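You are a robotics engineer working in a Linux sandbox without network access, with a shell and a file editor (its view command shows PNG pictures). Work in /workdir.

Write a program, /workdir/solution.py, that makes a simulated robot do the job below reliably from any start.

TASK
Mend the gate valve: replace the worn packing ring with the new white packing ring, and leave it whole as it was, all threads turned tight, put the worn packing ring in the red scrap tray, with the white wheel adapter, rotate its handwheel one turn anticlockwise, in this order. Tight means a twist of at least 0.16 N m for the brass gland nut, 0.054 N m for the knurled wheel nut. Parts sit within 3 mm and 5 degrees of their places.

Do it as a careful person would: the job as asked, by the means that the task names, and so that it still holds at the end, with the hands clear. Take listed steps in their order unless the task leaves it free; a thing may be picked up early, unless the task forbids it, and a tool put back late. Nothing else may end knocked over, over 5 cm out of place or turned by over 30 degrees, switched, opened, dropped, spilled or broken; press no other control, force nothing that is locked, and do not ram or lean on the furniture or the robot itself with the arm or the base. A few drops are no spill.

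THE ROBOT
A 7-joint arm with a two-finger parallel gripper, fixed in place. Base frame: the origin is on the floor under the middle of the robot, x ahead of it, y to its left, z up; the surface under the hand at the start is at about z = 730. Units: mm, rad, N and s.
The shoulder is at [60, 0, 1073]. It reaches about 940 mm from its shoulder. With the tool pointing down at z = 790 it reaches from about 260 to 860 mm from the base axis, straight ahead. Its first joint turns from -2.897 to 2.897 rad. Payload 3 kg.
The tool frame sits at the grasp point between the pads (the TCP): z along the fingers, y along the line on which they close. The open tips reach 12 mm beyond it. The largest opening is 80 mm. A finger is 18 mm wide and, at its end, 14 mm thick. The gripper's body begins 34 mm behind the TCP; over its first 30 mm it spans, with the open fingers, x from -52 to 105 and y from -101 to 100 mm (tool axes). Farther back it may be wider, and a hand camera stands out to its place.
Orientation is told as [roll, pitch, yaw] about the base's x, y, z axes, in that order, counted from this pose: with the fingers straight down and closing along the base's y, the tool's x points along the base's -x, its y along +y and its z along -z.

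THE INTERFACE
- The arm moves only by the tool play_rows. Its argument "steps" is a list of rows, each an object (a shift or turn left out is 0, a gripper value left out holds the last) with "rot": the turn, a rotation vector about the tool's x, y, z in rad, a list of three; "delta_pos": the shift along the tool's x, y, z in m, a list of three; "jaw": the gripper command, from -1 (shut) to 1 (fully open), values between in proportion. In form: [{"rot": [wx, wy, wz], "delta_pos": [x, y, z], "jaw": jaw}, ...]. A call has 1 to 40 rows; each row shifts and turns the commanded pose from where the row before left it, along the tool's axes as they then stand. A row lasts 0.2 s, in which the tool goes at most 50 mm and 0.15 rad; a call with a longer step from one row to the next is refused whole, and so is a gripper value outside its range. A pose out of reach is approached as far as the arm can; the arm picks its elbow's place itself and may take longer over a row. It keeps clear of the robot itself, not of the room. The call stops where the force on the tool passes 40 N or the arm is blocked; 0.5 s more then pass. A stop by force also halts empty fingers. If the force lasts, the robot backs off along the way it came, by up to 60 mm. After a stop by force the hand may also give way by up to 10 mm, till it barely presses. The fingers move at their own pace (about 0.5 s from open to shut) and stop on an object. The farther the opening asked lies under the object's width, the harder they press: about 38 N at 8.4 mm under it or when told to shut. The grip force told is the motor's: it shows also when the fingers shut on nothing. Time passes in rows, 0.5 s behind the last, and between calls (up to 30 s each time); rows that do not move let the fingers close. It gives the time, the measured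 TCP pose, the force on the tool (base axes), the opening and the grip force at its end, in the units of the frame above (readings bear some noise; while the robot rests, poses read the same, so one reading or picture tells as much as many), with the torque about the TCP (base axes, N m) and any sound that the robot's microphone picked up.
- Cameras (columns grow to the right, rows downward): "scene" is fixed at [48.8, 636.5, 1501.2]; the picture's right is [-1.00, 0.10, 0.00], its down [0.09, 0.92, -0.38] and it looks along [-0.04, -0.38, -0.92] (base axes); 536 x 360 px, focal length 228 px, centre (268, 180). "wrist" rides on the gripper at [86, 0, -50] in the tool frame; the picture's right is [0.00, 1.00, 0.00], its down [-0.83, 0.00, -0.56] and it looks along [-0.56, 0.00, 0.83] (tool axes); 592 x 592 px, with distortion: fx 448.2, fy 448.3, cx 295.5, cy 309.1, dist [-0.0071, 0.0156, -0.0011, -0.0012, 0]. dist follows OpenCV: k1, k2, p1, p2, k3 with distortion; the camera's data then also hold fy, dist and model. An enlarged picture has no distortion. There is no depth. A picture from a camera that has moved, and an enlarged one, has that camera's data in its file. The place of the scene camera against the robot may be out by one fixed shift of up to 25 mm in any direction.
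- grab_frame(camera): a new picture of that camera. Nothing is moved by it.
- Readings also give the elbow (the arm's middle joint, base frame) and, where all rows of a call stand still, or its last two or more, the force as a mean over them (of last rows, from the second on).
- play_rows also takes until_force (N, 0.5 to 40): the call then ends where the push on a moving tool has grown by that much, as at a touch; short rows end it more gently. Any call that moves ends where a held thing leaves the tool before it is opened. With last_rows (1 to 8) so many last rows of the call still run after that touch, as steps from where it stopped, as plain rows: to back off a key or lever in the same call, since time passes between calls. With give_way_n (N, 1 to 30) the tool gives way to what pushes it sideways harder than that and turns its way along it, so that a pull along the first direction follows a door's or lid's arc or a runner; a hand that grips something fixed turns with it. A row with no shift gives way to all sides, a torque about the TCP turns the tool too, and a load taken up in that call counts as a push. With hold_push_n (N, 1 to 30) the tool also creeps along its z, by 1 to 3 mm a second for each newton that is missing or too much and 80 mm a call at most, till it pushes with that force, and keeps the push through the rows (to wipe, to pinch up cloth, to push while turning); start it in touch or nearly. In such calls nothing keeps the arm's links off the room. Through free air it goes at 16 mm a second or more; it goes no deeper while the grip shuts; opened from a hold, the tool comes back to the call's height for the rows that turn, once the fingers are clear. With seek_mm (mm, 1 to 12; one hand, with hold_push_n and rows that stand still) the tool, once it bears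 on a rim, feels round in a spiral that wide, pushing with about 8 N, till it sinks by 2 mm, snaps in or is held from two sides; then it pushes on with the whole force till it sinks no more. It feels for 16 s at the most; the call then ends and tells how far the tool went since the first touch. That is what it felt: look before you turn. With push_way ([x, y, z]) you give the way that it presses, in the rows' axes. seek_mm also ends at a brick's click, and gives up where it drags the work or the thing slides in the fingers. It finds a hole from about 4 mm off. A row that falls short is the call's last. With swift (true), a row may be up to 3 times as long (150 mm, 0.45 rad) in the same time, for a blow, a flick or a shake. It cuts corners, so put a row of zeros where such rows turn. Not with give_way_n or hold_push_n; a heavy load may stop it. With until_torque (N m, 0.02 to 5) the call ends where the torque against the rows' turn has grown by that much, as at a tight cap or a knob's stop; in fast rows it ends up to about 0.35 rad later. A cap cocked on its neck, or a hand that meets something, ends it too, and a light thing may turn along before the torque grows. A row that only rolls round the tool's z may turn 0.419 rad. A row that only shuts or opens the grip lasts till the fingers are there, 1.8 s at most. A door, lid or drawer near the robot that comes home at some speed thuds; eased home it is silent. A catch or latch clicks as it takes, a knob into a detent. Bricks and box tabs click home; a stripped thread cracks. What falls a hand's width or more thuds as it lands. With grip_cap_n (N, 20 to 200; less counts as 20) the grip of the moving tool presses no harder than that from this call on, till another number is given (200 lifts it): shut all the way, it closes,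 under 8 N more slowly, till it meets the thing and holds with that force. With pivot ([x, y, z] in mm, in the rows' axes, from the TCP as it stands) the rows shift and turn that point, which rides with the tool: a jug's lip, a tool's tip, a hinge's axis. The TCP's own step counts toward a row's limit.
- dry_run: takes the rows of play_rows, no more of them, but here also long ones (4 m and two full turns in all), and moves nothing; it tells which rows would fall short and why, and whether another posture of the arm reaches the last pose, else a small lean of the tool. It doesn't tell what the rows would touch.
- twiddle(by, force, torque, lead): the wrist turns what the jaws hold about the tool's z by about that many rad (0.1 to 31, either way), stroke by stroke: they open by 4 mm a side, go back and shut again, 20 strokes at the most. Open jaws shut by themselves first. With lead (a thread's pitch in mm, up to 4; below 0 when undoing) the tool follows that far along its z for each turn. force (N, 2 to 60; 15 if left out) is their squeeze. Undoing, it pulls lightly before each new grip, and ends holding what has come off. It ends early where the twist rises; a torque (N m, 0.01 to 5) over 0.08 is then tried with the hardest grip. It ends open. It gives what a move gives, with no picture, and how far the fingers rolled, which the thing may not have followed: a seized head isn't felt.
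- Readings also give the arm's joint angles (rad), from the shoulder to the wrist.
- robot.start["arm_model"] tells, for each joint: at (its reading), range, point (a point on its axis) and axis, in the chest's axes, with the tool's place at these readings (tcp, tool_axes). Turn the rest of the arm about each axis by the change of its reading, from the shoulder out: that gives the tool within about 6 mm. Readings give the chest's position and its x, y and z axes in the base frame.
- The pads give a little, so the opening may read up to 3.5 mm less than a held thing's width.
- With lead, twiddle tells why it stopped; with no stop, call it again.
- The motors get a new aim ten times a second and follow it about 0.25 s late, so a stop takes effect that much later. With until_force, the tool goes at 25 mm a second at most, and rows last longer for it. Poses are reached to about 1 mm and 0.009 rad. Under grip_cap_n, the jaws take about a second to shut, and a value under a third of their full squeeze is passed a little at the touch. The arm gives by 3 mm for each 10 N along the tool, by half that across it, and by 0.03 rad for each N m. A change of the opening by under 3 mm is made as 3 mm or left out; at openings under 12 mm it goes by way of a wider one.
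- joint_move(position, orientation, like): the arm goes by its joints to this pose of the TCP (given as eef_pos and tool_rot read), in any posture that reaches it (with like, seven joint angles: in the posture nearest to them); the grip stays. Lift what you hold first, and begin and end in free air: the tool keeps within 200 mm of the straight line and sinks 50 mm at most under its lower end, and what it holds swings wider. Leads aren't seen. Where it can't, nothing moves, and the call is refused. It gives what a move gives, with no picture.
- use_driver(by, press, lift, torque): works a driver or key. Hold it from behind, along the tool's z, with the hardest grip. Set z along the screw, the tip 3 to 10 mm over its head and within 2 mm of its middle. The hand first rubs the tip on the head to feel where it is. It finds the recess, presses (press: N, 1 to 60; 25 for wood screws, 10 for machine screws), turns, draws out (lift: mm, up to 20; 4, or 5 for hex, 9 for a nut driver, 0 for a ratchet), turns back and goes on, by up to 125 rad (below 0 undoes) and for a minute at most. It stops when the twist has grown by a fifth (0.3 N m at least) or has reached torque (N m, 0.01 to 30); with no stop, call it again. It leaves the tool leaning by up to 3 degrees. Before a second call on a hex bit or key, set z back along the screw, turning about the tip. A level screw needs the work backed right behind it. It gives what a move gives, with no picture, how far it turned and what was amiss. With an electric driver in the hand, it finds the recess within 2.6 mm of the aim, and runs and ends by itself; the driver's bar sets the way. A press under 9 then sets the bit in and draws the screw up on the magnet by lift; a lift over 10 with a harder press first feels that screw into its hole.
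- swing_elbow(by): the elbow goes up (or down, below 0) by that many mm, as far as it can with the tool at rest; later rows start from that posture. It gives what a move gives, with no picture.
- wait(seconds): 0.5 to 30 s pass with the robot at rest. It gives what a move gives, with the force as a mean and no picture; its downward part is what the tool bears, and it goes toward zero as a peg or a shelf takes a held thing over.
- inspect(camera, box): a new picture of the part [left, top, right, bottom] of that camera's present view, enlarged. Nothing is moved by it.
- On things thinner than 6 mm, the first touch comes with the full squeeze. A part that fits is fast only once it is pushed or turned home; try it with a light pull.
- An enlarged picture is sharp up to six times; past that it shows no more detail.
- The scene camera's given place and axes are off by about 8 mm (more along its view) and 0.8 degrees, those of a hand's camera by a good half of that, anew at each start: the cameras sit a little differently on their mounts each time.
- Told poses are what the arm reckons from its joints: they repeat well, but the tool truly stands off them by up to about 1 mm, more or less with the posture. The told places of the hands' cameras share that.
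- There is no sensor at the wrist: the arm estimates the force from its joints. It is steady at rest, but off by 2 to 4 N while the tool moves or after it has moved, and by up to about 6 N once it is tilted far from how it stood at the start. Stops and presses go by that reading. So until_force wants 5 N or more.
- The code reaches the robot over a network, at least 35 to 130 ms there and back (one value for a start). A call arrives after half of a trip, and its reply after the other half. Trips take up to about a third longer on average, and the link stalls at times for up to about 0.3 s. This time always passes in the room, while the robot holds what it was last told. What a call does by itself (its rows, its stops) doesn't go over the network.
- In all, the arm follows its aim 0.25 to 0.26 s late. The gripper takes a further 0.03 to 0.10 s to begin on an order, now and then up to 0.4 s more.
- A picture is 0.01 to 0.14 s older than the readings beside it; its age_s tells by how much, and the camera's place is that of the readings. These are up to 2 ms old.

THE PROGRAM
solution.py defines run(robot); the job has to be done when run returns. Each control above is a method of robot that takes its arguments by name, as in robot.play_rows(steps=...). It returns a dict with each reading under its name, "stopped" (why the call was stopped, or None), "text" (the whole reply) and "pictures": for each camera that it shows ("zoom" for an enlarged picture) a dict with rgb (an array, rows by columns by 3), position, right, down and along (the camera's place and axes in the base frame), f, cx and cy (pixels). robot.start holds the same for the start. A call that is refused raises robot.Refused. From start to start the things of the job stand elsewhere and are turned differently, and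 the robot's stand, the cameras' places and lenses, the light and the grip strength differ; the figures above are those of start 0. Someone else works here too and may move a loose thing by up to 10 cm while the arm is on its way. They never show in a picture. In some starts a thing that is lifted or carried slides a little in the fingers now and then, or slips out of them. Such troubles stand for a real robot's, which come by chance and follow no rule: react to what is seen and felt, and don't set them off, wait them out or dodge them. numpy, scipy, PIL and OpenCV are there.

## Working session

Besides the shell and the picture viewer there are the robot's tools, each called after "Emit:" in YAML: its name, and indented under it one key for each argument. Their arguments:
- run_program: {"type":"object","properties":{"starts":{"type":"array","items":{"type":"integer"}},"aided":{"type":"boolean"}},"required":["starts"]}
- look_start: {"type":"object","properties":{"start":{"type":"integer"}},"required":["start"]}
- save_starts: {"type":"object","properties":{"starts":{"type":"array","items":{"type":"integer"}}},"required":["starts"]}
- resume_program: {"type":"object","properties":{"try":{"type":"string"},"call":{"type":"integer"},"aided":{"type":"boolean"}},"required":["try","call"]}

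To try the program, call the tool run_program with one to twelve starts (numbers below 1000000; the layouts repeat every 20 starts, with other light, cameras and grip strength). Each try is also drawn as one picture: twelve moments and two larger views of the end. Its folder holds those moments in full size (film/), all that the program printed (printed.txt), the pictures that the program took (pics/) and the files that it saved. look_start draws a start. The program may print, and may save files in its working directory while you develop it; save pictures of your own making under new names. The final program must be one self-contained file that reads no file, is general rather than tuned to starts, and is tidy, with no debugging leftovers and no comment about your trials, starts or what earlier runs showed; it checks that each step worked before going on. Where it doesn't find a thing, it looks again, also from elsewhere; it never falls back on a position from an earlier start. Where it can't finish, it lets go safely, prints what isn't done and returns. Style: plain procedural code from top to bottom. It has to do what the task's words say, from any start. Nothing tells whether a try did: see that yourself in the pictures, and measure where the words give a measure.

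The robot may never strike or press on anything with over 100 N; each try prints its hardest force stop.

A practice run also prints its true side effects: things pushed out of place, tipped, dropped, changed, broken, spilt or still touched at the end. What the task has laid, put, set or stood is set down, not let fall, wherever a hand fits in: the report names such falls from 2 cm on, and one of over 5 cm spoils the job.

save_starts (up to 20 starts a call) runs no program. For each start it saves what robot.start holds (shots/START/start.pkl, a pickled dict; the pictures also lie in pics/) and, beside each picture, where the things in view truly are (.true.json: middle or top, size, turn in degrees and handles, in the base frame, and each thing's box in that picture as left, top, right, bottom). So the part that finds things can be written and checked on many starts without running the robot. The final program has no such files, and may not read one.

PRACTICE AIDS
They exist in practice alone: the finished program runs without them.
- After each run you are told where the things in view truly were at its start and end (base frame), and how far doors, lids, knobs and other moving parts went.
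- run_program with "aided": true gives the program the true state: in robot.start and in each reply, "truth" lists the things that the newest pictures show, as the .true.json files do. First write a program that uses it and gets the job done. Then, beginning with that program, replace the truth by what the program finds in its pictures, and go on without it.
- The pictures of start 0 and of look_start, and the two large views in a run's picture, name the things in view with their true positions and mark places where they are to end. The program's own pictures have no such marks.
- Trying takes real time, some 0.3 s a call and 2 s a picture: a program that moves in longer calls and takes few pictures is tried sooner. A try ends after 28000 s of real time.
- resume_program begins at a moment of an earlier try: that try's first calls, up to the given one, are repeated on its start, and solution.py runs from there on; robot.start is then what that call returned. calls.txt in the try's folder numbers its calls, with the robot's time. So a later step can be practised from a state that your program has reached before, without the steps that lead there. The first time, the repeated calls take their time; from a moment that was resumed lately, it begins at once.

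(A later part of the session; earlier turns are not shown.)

```bash
cd /workdir && cat src/30_arm.py src/40_look.py
```

```text
# ---------------------------------------------------------------- the arm

def hand(yaw, lean=0.0):
    """Tool axes with the fingers down; a lean raises the camera's side."""
    return Rotation.from_euler("yz", [lean, yaw]).as_matrix() @ FINGERS_DOWN


def bearing(job, at):
    return np.arctan2(at[1] - job.shoulder[1], at[0] - job.shoulder[0])


def wrist_turn(job, at, yaw):
    middle = np.mean(WRIST_RANGE)
    return wrap(yaw - bearing(job, at) - middle) + middle


def within_range(job, at, yaw):
    return WRIST_RANGE[0] < wrist_turn(job, at, yaw) < WRIST_RANGE[1]


def yaws_for(job, at, thing, best=0.0):
    """The yaws at which the hand can take a thing there, first those that turn the wrist nearest to best."""
    if thing.symmetry:
        yaws = heading(thing.axes) + thing.symmetry * np.arange(round(TAU / thing.symmetry))
    else:
        yaws = bearing(job, at) + np.arange(24) * TAU / 24
    yaws = [yaw for yaw in yaws if within_range(job, at, yaw)]
    return sorted(yaws, key=lambda yaw: abs(wrist_turn(job, at, yaw) - best))


def over(job, at, height):
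    return np.array([at[0], at[1], job.bench + height])


def within_reach(job, at):
    out = np.r_[at[:2] - job.shoulder[:2], 0]
    return at + out * (np.clip(np.linalg.norm(out), 330, 730) / np.linalg.norm(out) - 1)


def stretch(job, at, axes):
    """The least outward tilt of the hand with which the arm reaches a pose."""
    for angle in np.arange(0, 0.61, 0.1):
        turn = Rotation.from_rotvec(-angle * spin(bearing(job, at))[:, 1]).as_matrix()
        out = (at - job.shoulder) @ turn @ axes
        if np.hypot(np.hypot(*out[:2]) - WRIST[0], out[2] - WRIST[1]) < ARM_LENGTH:
            break
    return turn


def note(job, reading, own_motion=False):
    job.reading = reading
    job.at = np.array(reading["eef_pos"], float)
    job.axes = Rotation.from_euler("xyz", reading["tool_rot"]).as_matrix() @ FINGERS_DOWN
    if own_motion or reading["stopped"]:
        job.aim, job.aim_axes = job.at, job.axes
    return reading["stopped"]


def step_between(at, axes, to, to_axes):
    return {"delta_pos": ((to - at) @ axes / 1000).tolist(),
            "rot": Rotation.from_matrix(axes.T @ to_axes).as_rotvec().tolist()}


def follow(job, poses, **options):
    """Goes through the poses, one to a row. Returns why it stopped short, or None."""
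    poses = [(job.aim, job.aim_axes), *poses]
    rows = [step_between(*a, *b) for a, b in zip(poses, poses[1:])]
    job.aim, job.aim_axes = poses[-1]
    for first in range(0, len(rows), 40):
        stop = note(job, job.robot.play_rows(steps=rows[first:first + 40], **options))
        if stop:
            break
    check_hold(job)
    return stop


def path_to(job, to, axes, pace):
    """A straight path, or an arc if it leads far round the robot; the wrist turns as its range allows."""
    at, start = job.aim, job.aim_axes
    round_by = bearing(job, to) - bearing(job, at)
    arc = round_by if abs(round_by) > 0.9 else 0.0
    first, last = at - job.shoulder, spin(-arc) @ (to - job.shoulder)
    length = np.linalg.norm(last - first) + abs(arc) * apart([at, to], job.shoulder).max()
    swing = wrap(heading(axes) - heading(start))
    if abs(swing) > 0.05:
        joint = job.reading["joint angles"][6]
        now = wrap(heading(start) - bearing(job, at) + joint) - joint
        swing = wrist_turn(job, to, heading(axes)) - now + round_by
    rest = Rotation.from_matrix((spin(swing) @ start).T @ axes).as_rotvec()
    count = int(max(length / pace, (abs(swing) + np.linalg.norm(rest)) / 0.14)) + 1
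    return [(job.shoulder + spin(k * arc) @ (first + k * (last - first)),
             spin(k * swing) @ start @ Rotation.from_rotvec(k * rest).as_matrix())
            for k in np.arange(1, count + 1) / count]


def go(job, to, axes=None, pace=40):
    """Moves through free air; pace is in mm for each row."""
    stop = follow(job, path_to(job, to, job.aim_axes if axes is None else axes, pace))
    if stop or np.linalg.norm(job.at - to) > 6:
        job.aim, job.aim_axes = job.at, job.axes
        raise Mishap(f"the arm fell short of its aim ({stop or 'out of reach'})")


def feel_down(job, z, pace, force=8):
    """Lowers the hand to a height; tells whether it touched something before."""
    to = np.r_[job.aim[:2], z]
    return z < job.aim[2] and bool(follow(job, path_to(job, to, job.aim_axes, pace), until_force=force))


def swing(job, angle, climb=0.0, pace=0.12):
    """Turns the hand about the stem; pace is in rad for each row."""
    centre, at, axes = np.r_[job.valve[:2], 0], job.aim, job.aim_axes
    count = int(abs(angle) / pace) + 1
    stop = follow(job, [(centre + spin(k * angle) @ (at - centre) + k * climb * UP, spin(k * angle) @ axes)
                        for k in np.arange(1, count + 1) / count])
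    if stop:
        raise Mishap(f"the arm was stopped: {stop}")


def travel_height(job):
    """The height over the bench at which the hand and its load pass over the valve."""
    hanging = job.held.height + job.held.hold - FINGER_TIP if job.held else 0
    return TRAVEL + max(0, hanging - 15) + 35 * job.adapter.mounted


def rise(job):
    """Goes straight up to the height for travel, gently at first."""
    top = job.bench + travel_height(job)
    for z, pace in ((min(top, job.aim[2] + 20), 6), (top, 25)):
        if job.aim[2] < z - 1:
            go(job, np.r_[job.aim[:2], z], pace=pace)


def travel(job, to, axes):
    """Goes up, across and down, so as to pass over the valve."""
    if apart(job.aim, to) > 15:
        rise(job)
        go(job, over(job, to, max(travel_height(job), to[2] - job.bench)), axes, pace=30 if job.held else 45)
    if np.linalg.norm(to - job.aim) > 0.01 or not np.allclose(axes, job.aim_axes):
        go(job, to, axes, pace=25)
    raise_elbow(job)


def hover(job, at, axes, higher=0):
    travel(job, over(job, at, travel_height(job) + higher), axes)


def raise_elbow(job):
    """Long turns of the wrist make the elbow wander sideways; this brings it back."""
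    if abs((job.reading["elbow"] - job.shoulder) @ spin(bearing(job, job.at))[:, 1]) > 70:
        note(job, job.robot.swing_elbow(by=300))
        check_hold(job)


def settle(job):
    """Takes out what is left between the aim and the measured pose."""
    for _ in range(4):
        row = step_between(job.at, job.axes, job.aim, job.aim_axes)
        shift, turn = np.linalg.norm(row["delta_pos"]) * 1000, np.linalg.norm(row["rot"])
        if shift < 0.3 and turn < 0.008:
            return
        if shift > 8 or turn > 0.08:
            job.aim, job.aim_axes = job.at, job.axes
            raise Mishap("the arm does not reach its aim")
        if turn < 0.008:
            del row["rot"]
        stop = note(job, job.robot.play_rows(steps=[row]))
        check_hold(job)
        if stop:
            raise Mishap(f"the arm was stopped: {stop}")


def open_to(job, width):
    job.held = None
    if abs(job.reading["width"] - width) > 3:
        note(job, job.robot.play_rows(steps=[{"jaw": min(1.0, width / 40 - 1)}]))


def grip(job, thing):
    note(job, job.robot.play_rows(steps=[{"jaw": -1.0}], grip_cap_n=thing.squeeze))
    if not -3.5 < job.reading["width"] - thing.width < 4.5:
        open_to(job, thing.width + 20)
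        raise Mishap(f"the grip on the {thing.name} missed")
    job.held = thing
    remember_hold(job)


def remember_hold(job):
    job.hold = (job.held.at - job.at) @ job.axes, job.axes.T @ job.held.axes


def check_hold(job):
    """Keeps track of the held thing, and notices when it has left the fingers."""
    thing = job.held
    if thing is None:
        return
    thing.at, thing.axes = job.at + job.axes @ job.hold[0], job.axes @ job.hold[1]
    if job.reading["stopped"]:
        note(job, job.robot.wait(seconds=0.8))
    if job.reading["width"] < thing.width - 5:
        job.held = None
        thing.at, thing.axes = over(job, thing.at, thing.height), spin(heading(thing.axes))
        thing.mounted = apart(thing.at, job.valve) < 10
        raise Mishap(f"the {thing.name} slipped out of the fingers")


# ---------------------------------------------------------------- looking

def picture_axes(picture):
    return Rotation.from_matrix(np.c_[picture["right"], picture["down"], picture["along"]]).as_matrix()


def camera(job, told_axes, picture):
    """The camera's pose, corrected for how it sits on its mount."""
    return dict(at=job.at + told_axes @ job.mount[:3], told_axes=told_axes,
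                axes=told_axes @ Rotation.from_rotvec(job.mount[3:]).as_matrix(),
                f=picture["f"], centre=np.array([picture["cx"], picture["cy"]]), white=job.white)


def look(job, points=None):
    """A view from the wrist camera, enlarged round the points if there are any."""
    if points is None:
        picture = job.robot.grab_frame(camera="wrist")["pictures"]["wrist"]
    else:
        pixels = project(camera(job, job.axes @ job.lens_axes, job.lens), points)
        frame = np.array(job.lens["rgb"].shape[1::-1])
        side = int(np.clip(np.ptp(pixels, axis=0).max(), frame.min() / 6, frame.min()))
        left, top = np.clip((pixels.min(0) + pixels.max(0) - side) / 2, 0, frame - side).astype(int).tolist()
        picture = job.robot.inspect(camera="wrist", box=[left, top, left + side, top + side])["pictures"]["zoom"]
    rgb = np.ascontiguousarray(picture["rgb"])
    if picture.get("dist") is not None:
        ideal = np.array([[picture["f"], 0, picture["cx"]], [0, picture["f"], picture["cy"]], [0, 0, 1]])
        real = ideal.copy()
        real[1, 1] = picture["fy"]
        maps = cv2.initUndistortRectifyMap(real, np.array(picture["dist"], float), None, ideal,
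                                           rgb.shape[1::-1], cv2.CV_32FC1)
        rgb = cv2.remap(rgb, *maps, cv2.INTER_CUBIC, borderMode=cv2.BORDER_REPLICATE)
    return dict(camera(job, picture_axes(picture), picture), rgb=rgb, shown=np.ones(rgb.shape[:2], np.uint8))


def sight(job, thing, at, axes, shift, lean=0.0, turn=0.1):
    """Looks for a thing near a pose; if it is there, notes its pose and returns the view."""
    side, up = thing.radius + shift[0] + 1, shift[2] + 1
    view = look(job, at + box((-side, -side, -thing.height - up), (side, side, up)))
    if thing.mounted and at[2] < job.bench + STEM_TIP:
        girth = circle(2.4 if thing is job.wheel else 4.2, 0, 24)[:, :3]
        hide(view, np.vstack([at + girth, over(job, at, STEM_TIP) + 0.7 * girth]))
    span = [*shift, lean, lean, turn if thing.symmetry else 0]
    found, turned, score = match(view, thing.outline, at, span, axes, thing.grain)
    if score < SURE:
        return None
    if thing is job.wheel:
        twins = turned @ spin(np.array([[0], [TAU / 6], [-TAU / 6]]))
        field = edge_field(view, thing.grain * view["f"] / np.linalg.norm(found - view["at"]))
        turned = twins[agreement(view, field, thing.outline, np.tile(found, (3, 1)), twins).argmax()]
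    thing.at, thing.axes = found, turned
    return view


def sight_on_bench(job, thing, at, axes, shift, turn=0.1):
    view = sight(job, thing, at, axes, shift, turn=turn)
    share = 0.05 if thing.radius > 20 else 0.02
    if view and abs(thing.at[2] - job.bench - thing.height) < share * np.linalg.norm(thing.at - view["at"]):
        thing.at = on_plane(view, project(view, thing.at), job.bench + thing.height)
    return view


def sight_on_stem(job, thing):
    """Tells whether a part is on the stem, in its place or higher, and notes its pose."""
    seat = over(job, job.valve, thing.seat)
    spare = (STEM_TIP + thing.height - thing.seat) / 2
    for turn in (0.0, 1.2, -1.2):
        hover(job, job.valve, hand(bearing(job, job.valve) + turn))
        axes, doubt = spin(heading(thing.axes)), 0.55 * thing.symmetry
        view = (sight(job, thing, seat + UP * thing.rest / 2, axes, (1.5, 1.5, 3 + thing.rest / 2), turn=doubt)
                or sight(job, thing, seat + UP * spare, axes, (2.5, 2.5, spare), 0.25, doubt))
        if view:
            ray = thing.at - view["at"]
            thing.at = view["at"] + ray * ((seat - view["at"])[:2] @ ray[:2]) / (ray[:2] @ ray[:2])
            return True
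    return False


def sight_in_hand(job):
    thing = job.held
    if not (sight(job, thing, thing.at, thing.axes, (3, 3, 3), 0.12, 0.06)
            or sight(job, thing, thing.at, thing.axes, (8, 8, 8), 0.6, 0.3)):
        raise Mishap(f"the {thing.name} is not seen in the fingers")
    remember_hold(job)


def loose_things(job):
    things = (job.nut, job.wheel, job.gland, job.collar, job.worn, job.new, job.adapter, job.tray)
    return [t for t in things if t.at is not None and not t.mounted and t is not job.held]


def pick_out(job, thing, view, centre, reach, colour):
    """Finds a thing in a wide view and confirms it in an enlarged one."""
    others = [t for t in loose_things(job) if t is not thing and t is not job.tray]
    others.append(SimpleNamespace(at=job.valve, radius=20))
    for at, axes in proposals(view, thing, centre, reach, colour, others):
        if sight_on_bench(job, thing, at, axes, (14, 14, 12), turn=0.25):
            if all(apart(thing.at, other.at) > other.radius for other in others):
                return True
    return False


def search(job, thing):
    """Looks for a thing round its last known place, then over the whole bench."""
    last = over(job, thing.at, thing.height + 6)
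    open_to(job, 80)
    centres = [(last, 0.0), (last, 1.5), (last, -1.5)]
    centres += [(last + 200 * spin(k * TAU / 6)[0], 0.0) for k in range(6)]
    for centre, turn in centres:
        yaw = bearing(job, centre) + turn
        travel(job, within_reach(job, over(job, centre - 45 * spin(yaw)[:, 0], OVERVIEW - 15)), hand(yaw))
        reach = 105 + thing.radius
        view = look(job, centre + box((-reach, -reach, 0), (reach, reach, 0)))
        if pick_out(job, thing, view, centre, reach + 30, thing.colour):
            thing.mounted = False
            return
    raise Mishap(f"the {thing.name} is nowhere to be seen")


# ---------------------------------------------------------------- getting to know the place

def find_valve(job):
    """Sweeps the bench for the red handwheel with its nut on top."""
    start = bearing(job, job.at)
    for radius, swing in product((400, 560), (0, 0.55, -0.55, 1.1, -1.1, 1.65, -1.65)):
        yaw = np.clip(start + swing, -1.9, 1.9)
        travel(job, over(job, job.shoulder + radius * spin(yaw)[:, 0], OVERVIEW + 20), hand(yaw))
        view = look(job)
        centre = over(job, job.at + 80 * spin(yaw)[:, 0], job.crown.seat)
        for at, axes in proposals(view, job.crown, centre, 220, "red", []):
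            if sight(job, job.crown, at, axes, (18, 18, 16), turn=0.3):
                job.valve = job.crown.at
                travel(job, over(job, job.valve, 240), hand(bearing(job, job.valve)))
                if sight(job, job.nut, over(job, job.valve, job.nut.seat), np.eye(3), (14, 14, 10)):
                    return
    raise Mishap("the valve is nowhere to be seen")


def solve_mount(job, sightings, told_mount):
    """Fits the camera's mount and the place of the nut to all sightings of the nut."""
    def errors(x):
        rows = []
        for at, told_axes, seen in sightings:
            axes = told_axes @ Rotation.from_rotvec(x[3:6] / 100).as_matrix()
            q = (x[6:9] - at - told_axes @ x[:3]) @ axes
            rows.append([*(q[:2] * seen[2] / q[2] - seen[:2]), 0.2 * (q[2] - seen[2] * (1 + x[9] / 100))])
        return np.array(rows)

    def with_priors(x):
        return np.r_[errors(x).ravel(), (x[:3] - told_mount[:3]) / 35, x[3:6] / 8,
                     (x[8] - BENCH - job.nut.seat) / 6, x[9] / 3]

    guess = np.r_[job.mount[:3], job.mount[3:] * 100, job.nut.at, 0]
    x = least_squares(with_priors, guess, loss="soft_l1", f_scale=0.3).x
    job.mount, job.nut.at = np.r_[x[:3], x[3:6] / 100], x[6:9]
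    return np.median(np.linalg.norm(errors(x), axis=1))


def calibrate(job):
    """Views the wheel nut from all sides: that gives the stem's axis and the camera's mount."""
    sightings, told_mount, error = [], job.mount.copy(), np.inf
    stations = [(0, 100, 0, 0), (1.5, 30, 0, 0), (3.0, 100, 35, 0), (3.0, 28, 0, 0), (1.5, 60, -30, 0),
                (0, 50, 0, 0.35), (0, 45, 25, -0.3), (-1.5, 28, 0, 0), (-1.5, 120, -40, 0), (0, 28, 0, 0)]
    for turn, height, aside, lean in stations:
        yaw = bearing(job, job.nut.at) + turn
        go(job, job.nut.at + spin(yaw) @ [0, aside, height], hand(yaw, lean))
        guess, doubt = job.nut.at, 14 if len(sightings) < 3 else 5
        view = sight(job, job.nut, guess, np.eye(3), (doubt, doubt, 0.7 * doubt))
        if view:
            sightings.append((job.at, view["told_axes"], (job.nut.at - view["at"]) @ view["axes"]))
            error = solve_mount(job, sightings, told_mount)
    if len(sightings) < 7 or error > 0.45:
        job.mount = told_mount
        raise Mishap("the views of the valve do not agree")
    job.valve, job.bench = job.nut.at, job.nut.at[2] - job.nut.seat
    for part in (job.nut, job.wheel, job.gland, job.collar, job.worn):
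        part.at, part.mounted = over(job, job.valve, part.seat), True


def find_plate(job):
    """The base plate gives the run of the pipe and the camera's idea of white."""
    plate = job.plate
    travel(job, over(job, job.valve, OVERVIEW), hand(bearing(job, job.valve)))
    view = look(job)
    plate.at = over(job, job.valve, plate.height)
    across = spin(bearing(job, job.valve) - TAU / 4)
    _, plate.axes, score = match(view, plate.outline, plate.at, [0, 0, 0, 0, 0, TAU / 4], across, plate.grain)
    if score < 0.3:
        raise Mishap("the base plate is not seen")
    patches = plate.at + np.array(list(product(range(-150, 151, 6), (-36, -30, 30, 36), [0]))) @ plate.axes.T
    patches = patches[sample(view, view["rgb"].max(2), patches) > 0]
    job.white = np.array([np.median(sample(view, tint, patches)) for tint in np.moveaxis(tints(view), 2, 0)])


def survey(job):
    """Finds the loose things and maps the bare bench and what else stands on it."""
    open_to(job, 80)
    wanted = [(job.adapter, "pale", 60), (job.tray, "red", 26), (job.new, "blue", 22)]
    wanted = [entry for entry in wanted if not entry[0].mounted]
    stations = [(0, -70, 0), (260, -70, 0), (-260, -70, 0), (480, -40, 0), (-450, -40, 0),
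                (150, 120, 3.0), (-150, 120, 3.0), (0, 60, 1.5), (0, 60, -1.5)]
    views = []
    for along, across, turn in stations:
        if len(views) >= 3 and not wanted:
            break
        at = within_reach(job, over(job, job.valve + job.plate.axes @ [along, across, 0], OVERVIEW))
        yaw = bearing(job, at) + turn if turn else heading(job.plate.axes) + TAU / 4
        travel(job, at, hand(yaw))
        view = look(job)
        for side in (1, -1):
            hide(view, job.at + box((-14, 35 * side, PALM - 30), (14, 80 * side, 15)) @ job.axes.T)
        views.append(view)
        middle = at + 100 * spin(yaw)[:, 0]
        wanted = [(thing, colour, top) for thing, colour, top in wanted
                  if not pick_out(job, thing, view, over(job, middle, top), 240, colour)]
    for thing, _, _ in wanted:
        if thing.at is None:
            raise Mishap(f"the {thing.name} is nowhere to be seen")
    map_bench(job, views)


def map_bench(job, views):
    """Marks how far each place is from anything but wood, and lists the unknown obstacles."""
    cells = lattice(over(job, job.valve, 0), 640, 5)
    wood, other = np.zeros((2, len(cells)), bool)
    for view in views:
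        for points in [*(bulk(job, thing, 10) for thing in loose_things(job)), *fixtures(job, 10)]:
            hide(view, np.vstack([points, points * [1, 1, 0] + UP * job.bench]))
        bare = coloured(view, "wood")
        wood |= sample(view, view["shown"] & bare, cells) > 0
        other |= sample(view, view["shown"] & ~bare, cells) > 0
    side = round(len(cells) ** 0.5)
    wood = cv2.medianBlur(wood.reshape(side, side).astype(np.uint8), 3)
    other = cv2.morphologyEx(other.reshape(side, side) & (1 - wood), cv2.MORPH_OPEN, np.ones((3, 3)))
    rim = cells[(other > cv2.erode(other, np.ones((3, 3)))).ravel()]
    towards = rim[:, None] + np.linspace(0, 1, 60)[:, None] * (job.shoulder - rim[:, None])
    column, row = np.moveaxis(np.clip(np.round((towards - cells[0])[..., :2] / 5), 0, side - 1).astype(int), 2, 0)
    on_bench = wood[row, column].sum(1) > 3
    job.strangers = rim[on_bench] + UP * 300
    job.cells, job.elbow_room = cells, 5 * cv2.distanceTransform(wood, cv2.DIST_L2, 5).ravel()


# ---------------------------------------------------------------- room for the hand

def bulk(job, thing, margin=0.0):
    """Points round the top of a loose thing."""
    if thing is job.tray:
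        edge = polygon(rectangle(110 + 2 * margin, 90 + 2 * margin), 0, 12)
    elif thing is job.new and thing.at[2] > job.bench + 15:
        edge = circle(thing.radius + 4 * margin, 0, 24)
    else:
        edge = circle(thing.radius + margin, 0, 24)
    return thing.at + edge[:, :3] @ spin(heading(thing.axes)).T


def fixtures(job, margin=0.0):
    """Points round the tops of the base plate, the pipe and the valve."""
    edges = [polygon(rectangle(410 + 2 * margin, 90 + 2 * margin), 12, 40),
             polygon(rectangle(410 + 2 * margin, 32 + 2 * margin), 54, 40),
             polygon(rectangle(80 + 2 * margin, 44 + 2 * margin), 82, 8),
             circle(30 + margin, 146, 24)]
    return [over(job, job.valve, 0) + edge[:, :3] @ job.plate.axes.T for edge in edges]


def obstacles(job, but):
    return np.vstack([job.strangers, *fixtures(job), *(bulk(job, t) for t in loose_things(job) if t is not but)])


def clearance(points, at, axes, opening):
    """The least gap over the ground between the lowered hand and what reaches up to it."""
    level = spin(heading(axes))
    local = (points - at) @ level
    half = opening / 2 + 18
    members = [box((-10, -half, PALM), (10, half, FINGER_TIP)), box((-52, -101, -64), (40, 101, PALM)),
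               box((40, -28, -64), (106, 28, PALM)), box((-60, -60, -230), (60, 60, -64))]
    gaps = []
    for corners in members:
        corners = corners @ axes.T @ level
        low, high = corners.min(0), corners.max(0)
        near = local[local[:, 2] > low[2] - 4, :2]
        outside = np.maximum(low[:2] - near, near - high[:2])
        gap = np.linalg.norm(np.maximum(outside, 0), axis=1) + np.minimum(outside.max(1), 0)
        gaps.append(gap.min(initial=100))
    return min(gaps)


def best_grip(job, thing, places, opening, points):
    """Of the places for the TCP and the yaws that suit a thing, the first with room enough."""
    def merit(option):
        at, axes = option
        awkward = 150 * abs(axes[2, 1]) + 300 * max(0, -axes[2, 0]) + 10 * max(0, axes[2, 0])
        return round(min(clearance(points, at, axes, opening), 18) - awkward, 1)

    return max(((at, stretch(job, at, hand(yaw)) @ hand(yaw))
                for at in places for yaw in yaws_for(job, at, thing)), key=merit)


def parking_place(job, thing, lean):
    """The nearest patch of bare bench where the hand has room, and a yaw for the hand."""
    points = obstacles(job, thing)
    radius = apart(job.cells, job.shoulder)
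    good = (job.elbow_room > thing.radius + 42) & (radius > 390) & (radius < (620 if lean else 700))
    for other in loose_things(job):
        good &= apart(job.cells, other.at) > other.radius + thing.radius + 55
    good &= np.arange(len(good)) % 3 == 0
    places = job.cells[good][np.argsort(apart(job.cells[good], job.valve))]
    for room, turns in ((25, (0, 0.5, -0.5)), (15, (0, 0.4, -0.4, 0.8, -0.8, 1.3, -1.3))):
        for place, turn in product(places[:1500], turns):
            yaw = bearing(job, place) + turn
            at = place + UP * (thing.height + thing.hold)
            if clearance(points, at, hand(yaw, lean), thing.width + 20) > room:
                return place, yaw
    raise Mishap(f"there is no room to set the {thing.name} down")
```

```bash
cd /workdir && cat src/50_job.py src/90_dev.py
```

```text
# ---------------------------------------------------------------- handling

def close_in(job, to, thing):
    """Lowers the open hand over a thing to the place for gripping it."""
    settle(job)
    if feel_down(job, to[2], pace=4):
        if job.at[2] > to[2] + 2:
            raise Mishap(f"the hand met something on its way to the {thing.name}")
        go(job, job.at + UP * 2.0)
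    settle(job)


def fetch(job, thing):
    """Picks a thing up from the bench, looking again just before the grip."""
    opening = thing.width + 20
    for _ in range(4):
        shifts = (0, 10, -10, 20, -20) if thing is job.adapter else (0,)
        places = [thing.at + thing.axes @ [shift, 0, thing.hold] for shift in shifts]
        at, axes = best_grip(job, thing, places, opening, obstacles(job, thing))
        offset, turn = (at - thing.at) @ thing.axes + UP * 8 * axes[2, 0], thing.axes.T @ axes
        hover(job, at, axes)
        open_to(job, opening)
        if sight_on_bench(job, thing, thing.at, thing.axes, (8, 8, 4), turn=0.3):
            first = thing.at
            at = first + thing.axes @ offset
            travel(job, over(job, at, max(first[2] - job.bench + 22, 42)), thing.axes @ turn)
            if sight_on_bench(job, thing, first, thing.axes, (3, 3, 3)):
                at += (thing.at - first) * [0.5, 0.5, 1]
                go(job, np.r_[at[:2], job.aim[2]], thing.axes @ turn)
                close_in(job, at, thing)
                grip(job, thing)
                thing.home = thing.home or (over(job, thing.at, 0), heading(thing.axes))
                return rise(job)
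        search(job, thing)
    raise Mishap(f"the {thing.name} does not stay where it is seen")


def present(job, top, yaw):
    """Holds the thing in the hand upright, with the middle of its top at a place."""
    thing = job.held
    for looked in range(4):
        if looked:
            sight_in_hand(job)
        axes = thing.axes if tilt(thing.axes) > 0.035 else spin(heading(thing.axes))
        if looked and thing not in (job.wheel, job.adapter):
            yaw = heading(thing.axes)
        elif looked:
            yaw += TAU / 6 * round(wrap(heading(thing.axes) - yaw) / (TAU / 6))
        turn = spin(yaw) @ axes.T
        turn = stretch(job, top + turn @ (job.at - thing.at), turn @ job.aim_axes) @ turn
        to = top + turn @ (job.at - thing.at)
        small = np.linalg.norm(to - job.at) < 1.5 and Rotation.from_matrix(turn).magnitude() < 0.04
        travel(job, to, turn @ job.aim_axes)
        settle(job)
        if looked and small:
            return
    raise Mishap(f"the {thing.name} does not keep still in the fingers")


def set_down(job, place, yaw, opening):
    """Stands the held thing on the surface at place, by touch, and lets go."""
    thing = job.held
    present(job, place + UP * (thing.height + 32), yaw)
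    standing = job.aim[2] - 32
    if feel_down(job, standing + 4 + thing.radius * tilt(thing.axes), pace=5):
        raise Mishap(f"the hand met something while setting the {thing.name} down")
    feel_down(job, standing - 2.5, pace=0.7, force=6)
    open_to(job, opening)
    thing.at, thing.axes = np.r_[thing.at[:2], place[2] + thing.height], spin(heading(thing.axes))
    thing.mounted = False
    rise(job)


def hand_lean(job):
    return np.arcsin(job.aim_axes[2, 0])


def park(job):
    """Sets the held thing down on a patch of bench that is seen to be bare."""
    thing = job.held
    for _ in range(TRIES):
        lean = hand_lean(job) if hand_lean(job) > 0.2 else 0.0
        place, yaw = parking_place(job, thing, lean)
        travel(job, over(job, place, TRAVEL + 40), spin(yaw - heading(job.aim_axes)) @ job.aim_axes)
        view = look(job)
        patch = lattice(place, thing.radius + 28, 4)
        taken = patch[sample(view, ~coloured(view, "wood"), patch) > 0]
        if len(taken) < 4:
            return set_down(job, place, heading(thing.axes), thing.width + 16)
        job.elbow_room[apart(job.cells, taken.mean(0)) < 70] = 0
    raise Mishap(f"there is no room to set the {thing.name} down")


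def reach_for(job, part, wrist=0.0):
    """Puts the open fingers round a part on the stem."""
    lean = part.lean if part.at[2] < job.bench + part.seat + 4 else 0.0
    hold = 8.3 if lean else part.hold
    at = np.r_[job.valve[:2], part.at[2] + hold]
    yaw = yaws_for(job, at, part, wrist)[0]
    open_to(job, part.width + 20)
    travel(job, over(job, at, max(STEM_TIP + 25, at[2] - job.bench + 15)), hand(yaw, lean))
    go(job, at + UP * 15, pace=10)
    close_in(job, at, part)


def unscrew(job, nut):
    """Undoes a nut by half turns till it follows a light pull, and keeps hold of it."""
    reach_for(job, nut, wrist=-0.8)
    for _ in range(10):
        grip(job, nut)
        swing(job, np.pi, climb=nut.lead / 2, pace=0.35)
        level = job.at[2]
        go(job, job.aim + UP * 3.5)
        if job.at[2] > level + 2.2:
            return
        go(job, job.aim - UP * 3.5)
        open_to(job, nut.width + 13)
        swing(job, -np.pi, pace=0.4)
        settle(job)
    raise Mishap(f"the {nut.name} has not come off its thread")


def lift_off(job, part):
    """Takes a part that has been sighted on the stem."""
    if part.lead:
        unscrew(job, part)
    else:
        reach_for(job, part)
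        grip(job, part)
    free = STEM_TIP + 6 + part.height + job.at[2] - part.at[2]
    go(job, over(job, job.aim, max(free, job.aim[2] - job.bench + 20)), pace=4)
    part.mounted = False
    sight_in_hand(job)


def pick_up(job, thing):
    """Takes a thing from the stem or from the bench, wherever it is."""
    if thing.mounted and sight_on_stem(job, thing):
        return lift_off(job, thing)
    if thing.mounted:
        search(job, thing)
    fetch(job, thing)


def press(job, force, **options):
    """Pushes along the fingers with a steady force; returns what is heard."""
    note(job, job.robot.play_rows(steps=[{}] * 8, hold_push_n=force, **options), own_motion=True)
    heard = job.reading.get("heard") or ""
    check_hold(job)
    return heard


def thread_on(job, yaw):
    """Lowers the held part along the stem as far as it is to go, feeling for the way where it catches."""
    part = job.held
    clear = max(STEM_TIP, job.nut.seat * job.nut.mounted) + 4 + part.height
    for _ in range(3):
        present(job, over(job, job.valve, clear), yaw)
        above = job.aim[2]
        goal = max(above - clear + part.seat + part.rest, job.bench + STEM_TIP + PALM + 3.5)
        if not feel_down(job, goal + 3, pace=2):
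            feel_down(job, goal - 1.5 * (part.rest > 0), pace=0.8, force=7)
        for _ in range(3):
            if job.at[2] > goal + 1.8:
                press(job, 7, seek_mm=2.5)
        if job.at[2] < goal + 1.8:
            if part is not job.wheel or any("snap" in press(job, force) for force in (25, 30)):
                return
        go(job, np.r_[job.aim[:2], above], pace=4)
    raise Mishap(f"the {part.name} does not go onto the stem")


def tighten(job, part):
    for _ in range(4):
        reach_for(job, part)
        reading = job.robot.twiddle(by=21.0, force=part.pinch, lead=part.lead, torque=part.torque)
        stop = note(job, reading, own_motion=True) or ""
        open_to(job, part.width + 20)
        rise(job)
        if not sight_on_stem(job, part):
            raise Mishap(f"the {part.name} is no longer seen on the stem")
        if "torque asked for" in stop:
            return
    raise Mishap(f"the {part.name} does not get tight")


def height_error(job, part):
    return part.at[2] - job.bench - part.seat


# ---------------------------------------------------------------- the steps of the job

def get_bearings(job):
    open_to(job, 80)
    find_valve(job)
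    calibrate(job)
    if not sight_on_stem(job, job.crown):
        raise Mishap("the handwheel is not seen")
    job.shut = heading(job.crown.axes)
    find_plate(job)
    survey(job)


def take_off(job, part):
    if not (part.mounted and sight_on_stem(job, part)):
        return search(job, part)
    seen = heading(part.axes)
    lift_off(job, part)
    if part is job.wheel:
        job.square = seen + TAU / 6 * round(wrap(heading(part.axes) - seen) / (TAU / 6))
    park(job)


def put_on(job, part):
    if not (part.mounted and sight_on_stem(job, part)) or height_error(job, part) > part.rest + 1.5:
        pick_up(job, part)
        yaw = bearing(job, job.valve) - heading(job.aim_axes) + heading(part.axes)
        if part is job.wheel:
            fits = within_range(job, job.valve, job.square - heading(part.axes) + heading(job.aim_axes))
            yaw = job.square if fits else job.square + np.pi
        thread_on(job, yaw)
        open_to(job, part.width + 16)
        part.mounted = True
        rise(job)
        if not sight_on_stem(job, part) or height_error(job, part) > part.rest + 1.5:
            raise Mishap(f"the {part.name} does not sit in its place")
    if part.lead:
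        tighten(job, part)
        if height_error(job, part) > 1.2:
            lift_off(job, part)
            raise Mishap(f"the {part.name} jammed before it was home")


def sight_tray(job):
    tray = job.tray
    hover(job, within_reach(job, tray.at), hand(bearing(job, tray.at)), higher=60)
    return sight_on_bench(job, tray, tray.at, tray.axes, (12, 12, 4), turn=0.2)


def scrap(job, ring):
    tray = job.tray
    if not sight_tray(job):
        search(job, tray)
    fetch(job, ring)
    if not sight_tray(job):
        raise Mishap("the scrap tray is no longer where it was")
    floor = over(job, tray.at, 4)
    places = [floor + tray.axes @ [x, y, ring.height + ring.hold] for x, y in product((0, 18, -18), (0, 12, -12))]
    at, axes = best_grip(job, ring, places, ring.width + 10, obstacles(job, tray))
    yaw = heading(axes) - heading(job.aim_axes) + heading(ring.axes)
    set_down(job, np.r_[at[:2], floor[2]], yaw, ring.width + 10)
    if not (sight(job, ring, ring.at, ring.axes, (8, 8, 3)) and sight_tray(job)
            and (abs((ring.at - tray.at) @ tray.axes)[:2] < (46, 36)).all()):
        raise Mishap("the worn packing ring is not seen in the scrap tray")


def stroke(job, angle):
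    """Drives the handwheel round with the seated adapter, and keeps count of its turn."""
    before = heading(job.axes)
    try:
        swing(job, angle)
    finally:
        went = wrap(heading(job.axes) - before - angle / 2) + angle / 2
        job.turned += went


def take_again(job, angle):
    """Lets go of the seated adapter and takes it again with the hand turned by angle."""
    adapter, z = job.held, job.aim[2]
    open_to(job, adapter.width + 20)
    adapter.mounted = True
    rise(job)
    swing(job, angle)
    close_in(job, np.r_[job.aim[:2], z], adapter)
    grip(job, adapter)
    adapter.mounted = False


def turn_missing(job):
    """What is left of the one turn, going by the count and by how the wheel's lobes are seen to stand."""
    if not sight_on_stem(job, job.crown):
        raise Mishap("the handwheel is not seen")
    job.turned += wrap(heading(job.crown.axes) - job.shut - job.turned, TAU / 6)
    return TAU - job.turned


def put_back(job, thing):
    place, yaw = thing.home
    if not within_range(job, place, yaw - heading(thing.axes) + heading(job.aim_axes)):
        yaw += thing.symmetry
    set_down(job, place, yaw, thing.width + 20)
    if not sight_on_bench(job, thing, thing.at, thing.axes, (8, 8, 4), turn=0.3):
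        raise Mishap(f"the {thing.name} is not seen where it was put")


def turn_wheel(job, adapter):
    if adapter.home and (adapter.mounted or apart(adapter.at, adapter.home[0]) > 15):
        pick_up(job, adapter)
        put_back(job, adapter)
    missing = turn_missing(job)
    if abs(missing) < TURN_TOLERANCE:
        return
    way = np.sign(missing)
    pick_up(job, adapter)
    yaw = bearing(job, job.valve) + np.mean(WRIST_RANGE) - way * 1.6 - heading(job.aim_axes) + heading(adapter.axes)
    thread_on(job, yaw + wrap(heading(job.crown.axes) - yaw, TAU / 6))
    swing(job, way * PLAY)
    while abs(TAU - job.turned) > 2:
        stroke(job, way * min(abs(TAU - job.turned), np.pi))
        take_again(job, -way * np.pi)
    stroke(job, TAU - job.turned)
    swing(job, -way * PLAY)
    go(job, job.aim + UP * 32, pace=4)
    put_back(job, adapter)
    if abs(turn_missing(job)) > TURN_TOLERANCE:
        raise Mishap("the handwheel has not gone round by just one turn")


def recover(job):
    """Brings the hand up, empty; what it held is set down on the bench."""
    for _ in range(3):
        try:
            if job.held is None or job.held.mounted:
                open_to(job, min(80, job.reading["width"] + 12))
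            rise(job)
            if job.held:
                park(job)
            return True
        except (Mishap, job.robot.Refused) as mishap:
            print(f"While recovering: {mishap}.")
    return job.held is None


def begin(robot):
    job = SimpleNamespace(robot=robot, held=None, valve=None, bench=BENCH, white=np.array([0.07, 0.08]),
                          turned=0.0, **describe_things())
    note(job, robot.start, own_motion=True)
    job.shoulder = np.add(robot.start["chest position"], robot.start["arm_model"]["point"][0])
    job.lens = robot.start["pictures"]["wrist"]
    told_axes = picture_axes(job.lens)
    job.lens_axes = job.axes.T @ told_axes
    job.mount = np.r_[(job.lens["position"] - job.at) @ told_axes, 0, 0, 0]
    return job


def plan(job):
    steps = [("find the valve and the things", get_bearings)]
    steps += [(f"take the {part.name} off", take_off, part)
              for part in (job.nut, job.wheel, job.gland, job.collar, job.worn)]
    steps += [(f"put the {part.name} on", put_on, part)
              for part in (job.new, job.collar, job.gland, job.wheel, job.nut)]
    steps += [("put the worn packing ring in the scrap tray", scrap, job.worn),
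              ("turn the handwheel", turn_wheel, job.adapter)]
    return steps


def carry_out(job, name, step, *things):
    for _ in range(TRIES):
        try:
            step(job, *things)
            return True
        except (Mishap, job.robot.Refused) as mishap:
            print(f"Trouble with '{name}': {mishap}.")
            if not recover(job):
                break
    return False


def run(robot):
    job = begin(robot)
    steps = plan(job)
    while steps and carry_out(job, *steps[0]):
        steps.pop(0)
    if steps:
        print("Not done: " + "; ".join(step[0] for step in steps) + ".")
    else:
        print("The job is done.")


# ================================================================ development wrapper
import pickle as _pk, time as _tm, traceback as _tb, base64 as _b64, zlib as _zl
np.set_printoptions(precision=2, suppress=True, linewidth=200)
_TR = []; _KEY = dict(nut='knurled', wheel='handwheel', crown='handwheel', gland='gland nut', collar='gland ring', worn='worn', new='white packing', adapter='adapter', tray='tray')
_T = {}; _L = []; _M = []; _C = [0]
def _log(*a):
    _L.append(f"[{_C[0]}] " + " ".join(str(x) for x in a))
class _Proxy:
    def __init__(s, r): s.r = r; s.Refused = r.Refused; s.start = r.start
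    def __getattr__(s, n):
        f = getattr(s.r, n)
        def call(**k):
            _C[0] += 1; t = _tm.time(); r = f(**k); _T[n] = _T.get(n, 0) + _tm.time() - t
            if n in ('inspect', 'grab_frame'): _TR[:] = r.get('truth') or []
            if n in ('play_rows', 'twiddle', 'wait', 'swing_elbow') and (r.get('stopped') or r.get('heard') or n in ('twiddle', 'swing_elbow') or 'grip_cap_n' in k or 'hold_push_n' in k):
                _log('   ', n, {a: b for a, b in k.items() if a != 'steps'}, 't', r['time'], r['eef_pos'], r['tool_rot'], 'F', r['contact_force'], 'Tz', r['ft_torque'][2], 'w', r['width'], r.get('heard') or '', r.get('fingers rolled') or '', r.get('strokes') or '', np.round(r['joint angles'], 1) if n != 'play_rows' else '', 'stop:', (r['stopped'] or '')[:(60 if 'changed by' in (r['stopped'] or '') else 250)])
            return r
        return call
_match, _look, _run, _carry = match, look, run, carry_out
_names = {}
def look(job, points=None):
    v = _look(job, points); v['call'] = _C[0]; v['tcp'] = job.at.copy(); v['truth'] = list(_TR); v['held'] = job.held.name if job.held else None
    return v
def match(view, outline, origin, span, axes=np.eye(3), grain=0.13):
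    t = _tm.time(); r = _match(view, outline, origin, span, axes, grain); n = _names.get(id(outline), '?')
    e = np.degrees(Rotation.from_matrix(r[1]).as_euler('xyz'))
    _log('match', n, 'HELD' if view.get('held') else '', 'score %.2f' % r[2], r[0], 'd', r[0] - origin, 'rpy', e.round(1), 'span', np.array(span)[[0, 2, 3]], '%.1fs' % (_tm.time() - t), *[('TRUE', x['centre'][:2], x.get('foot_top_z'), x.get('yaw'), x.get('tilt')) for x in _TR if _KEY.get(n, '?') in x['name'] and 'centre' in x], *[('STEM', x['now']) for x in _TR if 'now' in x and n in ('wheel', 'crown')])
    _M.append((n, {k: v for k, v in view.items() if k not in ('rgb', 'shown')}, np.array(origin), np.array(span), axes, r))
    return r
def _wrap(name):
    f = globals()[name]
    def g(job, *a, **k):
        _log(name, *[getattr(x, 'name', x if isinstance(x, (float, int, np.ndarray)) and np.size(x) < 4 else '') for x in a])
        r = f(job, *a, **k)
        if name == 'solve_mount': _L.pop(); _log('mount', job.mount[:3], job.mount[3:] * 100, job.nut.at, 'err %.2f' % r)
        if name == 'turn_missing': _log('missing deg', np.degrees(r))
        if name == 'map_bench': _pk.dump((job.cells, job.elbow_room, job.strangers, obstacles(job, None)), open('map.pkl', 'wb'))
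        return r
    globals()[name] = g
for _n in ('fetch', 'park', 'search', 'thread_on', 'tighten', 'lift_off', 'set_down', 'solve_mount', 'map_bench', 'recover', 'survey', 'unscrew', 'stroke', 'put_back', 'turn_missing'):
    _wrap(_n)
def print(*a):
    import builtins; _log('PRINT', *a); builtins.print(*a)
def carry_out(job, name, step, *things):
    _log('STEP', name, 't', job.reading['time'], np.round(job.reading['joint angles'], 1))
    state = {k: v for k, v in vars(job).items() if k not in ('robot', 'reading')}
    state['lens'] = dict(job.lens, rgb=np.zeros_like(job.lens['rgb']))
    open('state_%02d.z' % _C[1], 'wb').write(_zl.compress(_pk.dumps((_C[0], _C[1], state)))); _C[1] += 1
    if _STOP is not None and _C[1] > _STOP: raise SystemError('dev stop')
    return _carry(job, name, step, *things)
def run(robot):
    _L.clear(); _M.clear(); _C[:] = [0, 0]; robot = _Proxy(robot); t = _tm.time()
    try:
        if _STATE:
            _C[0], _C[1], state = _pk.loads(_zl.decompress(_b64.b64decode(_STATE)))
            fresh = describe_things()
            for k, v in fresh.items():
                vars(state[k]).update({a: b for a, b in vars(v).items() if a not in ('at', 'axes', 'mounted', 'home') or a not in vars(state[k])})
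            job = SimpleNamespace(robot=robot, **state); job.reading = dict(robot.start); _C[0] += 1
            aim = job.aim, job.aim_axes; note(job, robot.r.wait(seconds=0.5)); job.aim, job.aim_axes = aim
        else:
            job = begin(robot)
        for k, v in vars(job).items():
            if isinstance(v, SimpleNamespace):
                v.outline = v.outline.copy(); _names[id(v.outline)] = k
        if _EXTRA: return globals()[_EXTRA](job)
        steps = plan(job)[_C[1]:]
        while steps and carry_out(job, *steps[0]): steps.pop(0)
        print('DONE' if not steps else 'NOT DONE ' + steps[0][0], 'sim', job.reading['time'], 'calls', _C[0], 'real %.0f' % (_tm.time() - t))
    except SystemError: pass
    except Exception: print(_tb.format_exc()[-900:])
    finally:
        _log({k: round(v) for k, v in _T.items()}); open('log.txt', 'w').write('\n'.join(_L) + '\n'); _pk.dump(_M, open('matches.pkl', 'wb'))
```

Emit:
run_program:
  starts: [1,2,8,3]
  aided: true

```text
start 1: the program ran to its end; ended at 478 s after 361 calls; force stops 0; side effects: none; picture: runs/028_start1/film.png
truly, at the start (base frame, mm): white packing ring middle [465.0, 350.0, 748.0], turned -90.0 degrees; brass gland nut middle [445.0, 80.0, 824.0], turned -90.0 degrees; red practice handwheel middle [445.0, 80.0, 855.0], turned -90.0 degrees; knurled wheel nut middle [445.0, 80.0, 866.0], turned -90.0 degrees; red scrap tray top [576.0, 210.0, 734.0], turned 145.0 degrees; white wheel adapter middle [545.0, 11.0, 760.0], turned 108.0 degrees; brass valve stem middle [445.0, 80.0, 839.0], turned to -0.0 degrees (shut 0.0, open 1440.0); red scrap tray middle [576.0, 210.0, 743.0], turned 145.0 degrees
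truly, at the end (base frame, mm): white packing ring middle [465.0, 350.0, 748.0], turned -90.0 degrees; brass gland nut middle [350.0, 330.0, 743.0], turned -162.0 degrees; red practice handwheel middle [491.0, -220.0, 735.0], turned -147.0 degrees; knurled wheel nut middle [580.0, -145.0, 737.0], turned -104.0 degrees; red scrap tray top [576.0, 210.0, 734.0], turned 145.0 degrees; white wheel adapter middle [545.0, 11.0, 760.0], turned 108.0 degrees; red scrap tray middle [576.0, 210.0, 743.0], turned 145.0 degrees
truly, parts that move: brass valve stem turns from 0 (shut) to 1440 (open) degrees: -0 at the start, -0 to 0.2 on the way, 0.2 at the end
end

start 2: the program ran to its end; ended at 457 s after 374 calls; force stops 0; side effects: none; picture: runs/028_start2/film.png
truly, at the start (base frame, mm): white packing ring middle [187.0, 753.0, 748.0], turned -45.0 degrees; brass gland nut middle [364.0, 548.0, 824.0], turned -45.0 degrees; red practice handwheel middle [364.0, 548.0, 855.0], turned -45.0 degrees; knurled wheel nut middle [364.0, 548.0, 866.0], turned -45.0 degrees; red scrap tray top [155.0, 586.0, 734.0], turned 147.0 degrees; white wheel adapter middle [597.0, 516.0, 760.0], turned 27.0 degrees; brass valve stem middle [364.0, 548.0, 839.0], turned to -0.0 degrees (shut 0.0, open 1440.0)
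truly, at the end (base frame, mm): white packing ring middle [187.0, 753.0, 748.0], turned -45.0 degrees; brass gland nut middle [568.0, 363.0, 743.0], turned -27.0 degrees; red practice handwheel middle [499.0, 293.0, 735.0], turned -58.0 degrees; knurled wheel nut middle [353.0, 403.0, 737.0], turned -18.0 degrees; red scrap tray top [155.0, 586.0, 734.0], turned 147.0 degrees; white wheel adapter middle [597.0, 516.0, 760.0], turned 27.0 degrees
truly, parts that move: brass valve stem turns from 0 (shut) to 1440 (open) degrees: -0 at the start, -0 to -0 on the way, 0 at the end; blue kit box inner wall turns from 90 (shut) to 0 (open) degrees: 0 at the start, 0 to 0 on the way, 0 at the end; blue kit box wall top turns from 90 (shut) to 0 (open) degrees: 0 at the start, 0 to 0 on the way, 0 at the end
end

start 8: the program ran to its end; ended at 487 s after 363 calls; force stops 2, the hardest at 40 N; side effects: none; picture: runs/028_start8/film.png
truly, at the start (base frame, mm): white packing ring middle [187.0, 612.0, 748.0], turned -45.0 degrees; red practice handwheel middle [364.0, 407.0, 855.0], turned -45.0 degrees; knurled wheel nut middle [364.0, 407.0, 866.0], turned -45.0 degrees; red scrap tray top [393.0, 606.0, 734.0], turned -10.0 degrees; white wheel adapter middle [534.0, 508.0, 760.0], turned 17.0 degrees
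truly, at the end (base frame, mm): white packing ring middle [187.0, 612.0, 748.0], turned -45.0 degrees; brass gland nut middle [119.0, 507.0, 743.0], turned -7.0 degrees; red practice handwheel middle [625.0, 367.0, 735.0], turned -88.0 degrees; knurled wheel nut middle [233.0, 382.0, 737.0], turned 164.0 degrees; red scrap tray top [393.0, 606.0, 734.0], turned -10.0 degrees; white wheel adapter middle [534.0, 508.0, 760.0], turned 17.0 degrees; red scrap tray middle [393.0, 606.0, 743.0], turned -10.0 degrees
truly, parts that move: brass valve stem turns from 0 (shut) to 1440 (open) degrees: -0 at the start, -0 to 0.1 on the way, 0 at the end
end

start 3: the program ran to its end; ended at 171 s after 143 calls; force stops 0; side effects: none; picture: runs/028_start3/film.png
truly, at the start (base frame, mm): white packing ring middle [465.0, 250.0, 748.0], turned -90.0 degrees; brass gland nut middle [445.0, -20.0, 824.0], turned -90.0 degrees; red practice handwheel middle [445.0, -20.0, 855.0], turned -90.0 degrees; knurled wheel nut middle [445.0, -20.0, 866.0], turned -90.0 degrees; red scrap tray top [617.0, 48.0, 734.0], turned 130.0 degrees; white wheel adapter middle [583.0, -197.0, 760.0], turned -97.0 degrees; brass valve stem middle [445.0, -20.0, 839.0], turned to -0.0 degrees (shut 0.0, open 1440.0); red scrap tray middle [617.0, 48.0, 743.0], turned 130.0 degrees; leaflet middle [816.0, -53.0, 863.0], turned -90.0 degrees
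truly, at the end (base frame, mm): white packing ring middle [465.0, 250.0, 748.0], turned -90.0 degrees; brass gland nut middle [445.0, -20.0, 824.0], turned -90.0 degrees; red practice handwheel middle [338.0, -239.0, 735.0], turned 50.0 degrees; knurled wheel nut middle [585.0, 180.0, 737.0], turned -170.0 degrees; red scrap tray top [617.0, 48.0, 734.0], turned 130.0 degrees; white wheel adapter middle [583.0, -197.0, 760.0], turned -97.0 degrees; brass valve stem middle [445.0, -20.0, 839.0], turned to 0.0 degrees (shut 0.0, open 1440.0); red scrap tray middle [617.0, 48.0, 743.0], turned 130.0 degrees; leaflet middle [816.0, -53.0, 863.0], turned -90.0 degrees
truly, parts that move: brass valve stem turns from 0 (shut) to 1440 (open) degrees: -0 at the start, -0 to 0.1 on the way, 0 at the end
job.aim_axes)
    ~~~~~~^^^^^^^^^^^^^^^^^^^^^^^^^^^^^^^^^^^^^^^^^^^^^^^^^^^^^^^^^^^^^^^^^^^^^^^^^^^^^^^^^^^^^^
  File "solution.py", line 498, in travel
    go(job, over(job, to, max(travel_height(job), to[2] - job.bench)), axes, pace=30 if job.held else 45)
    ~~^^^^^^^^^^^^^^^^^^^^^^^^^^^^^^^^^^^^^^^^^^^^^^^^^^^^^^^^^^^^^^^^^^^^^^^^^^^^^^^^^^^^^^^^^^^^^^^^^^^
  File "solution.py", line 1349, in go
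    z, a = job.at[2], job.aim[2]; _go(job, to, axes, pace)
                                  ~~~^^^^^^^^^^^^^^^^^^^^^
  File "solution.py", line 458, in go
    stop = follow(job, path_to(job, to, job.aim_axes if axes is None else axes, pace))
  File "solution.py", line 433, in follow
    check_hold(job)
    ~~~~~~~~~~^^^^^
  File "solution.py", line 564, in check_hold
    raise Mishap(f"the {thing.name} slipped out of the fingers")
<run_path>.Mishap: the handwheel slipped out of the fingers
```

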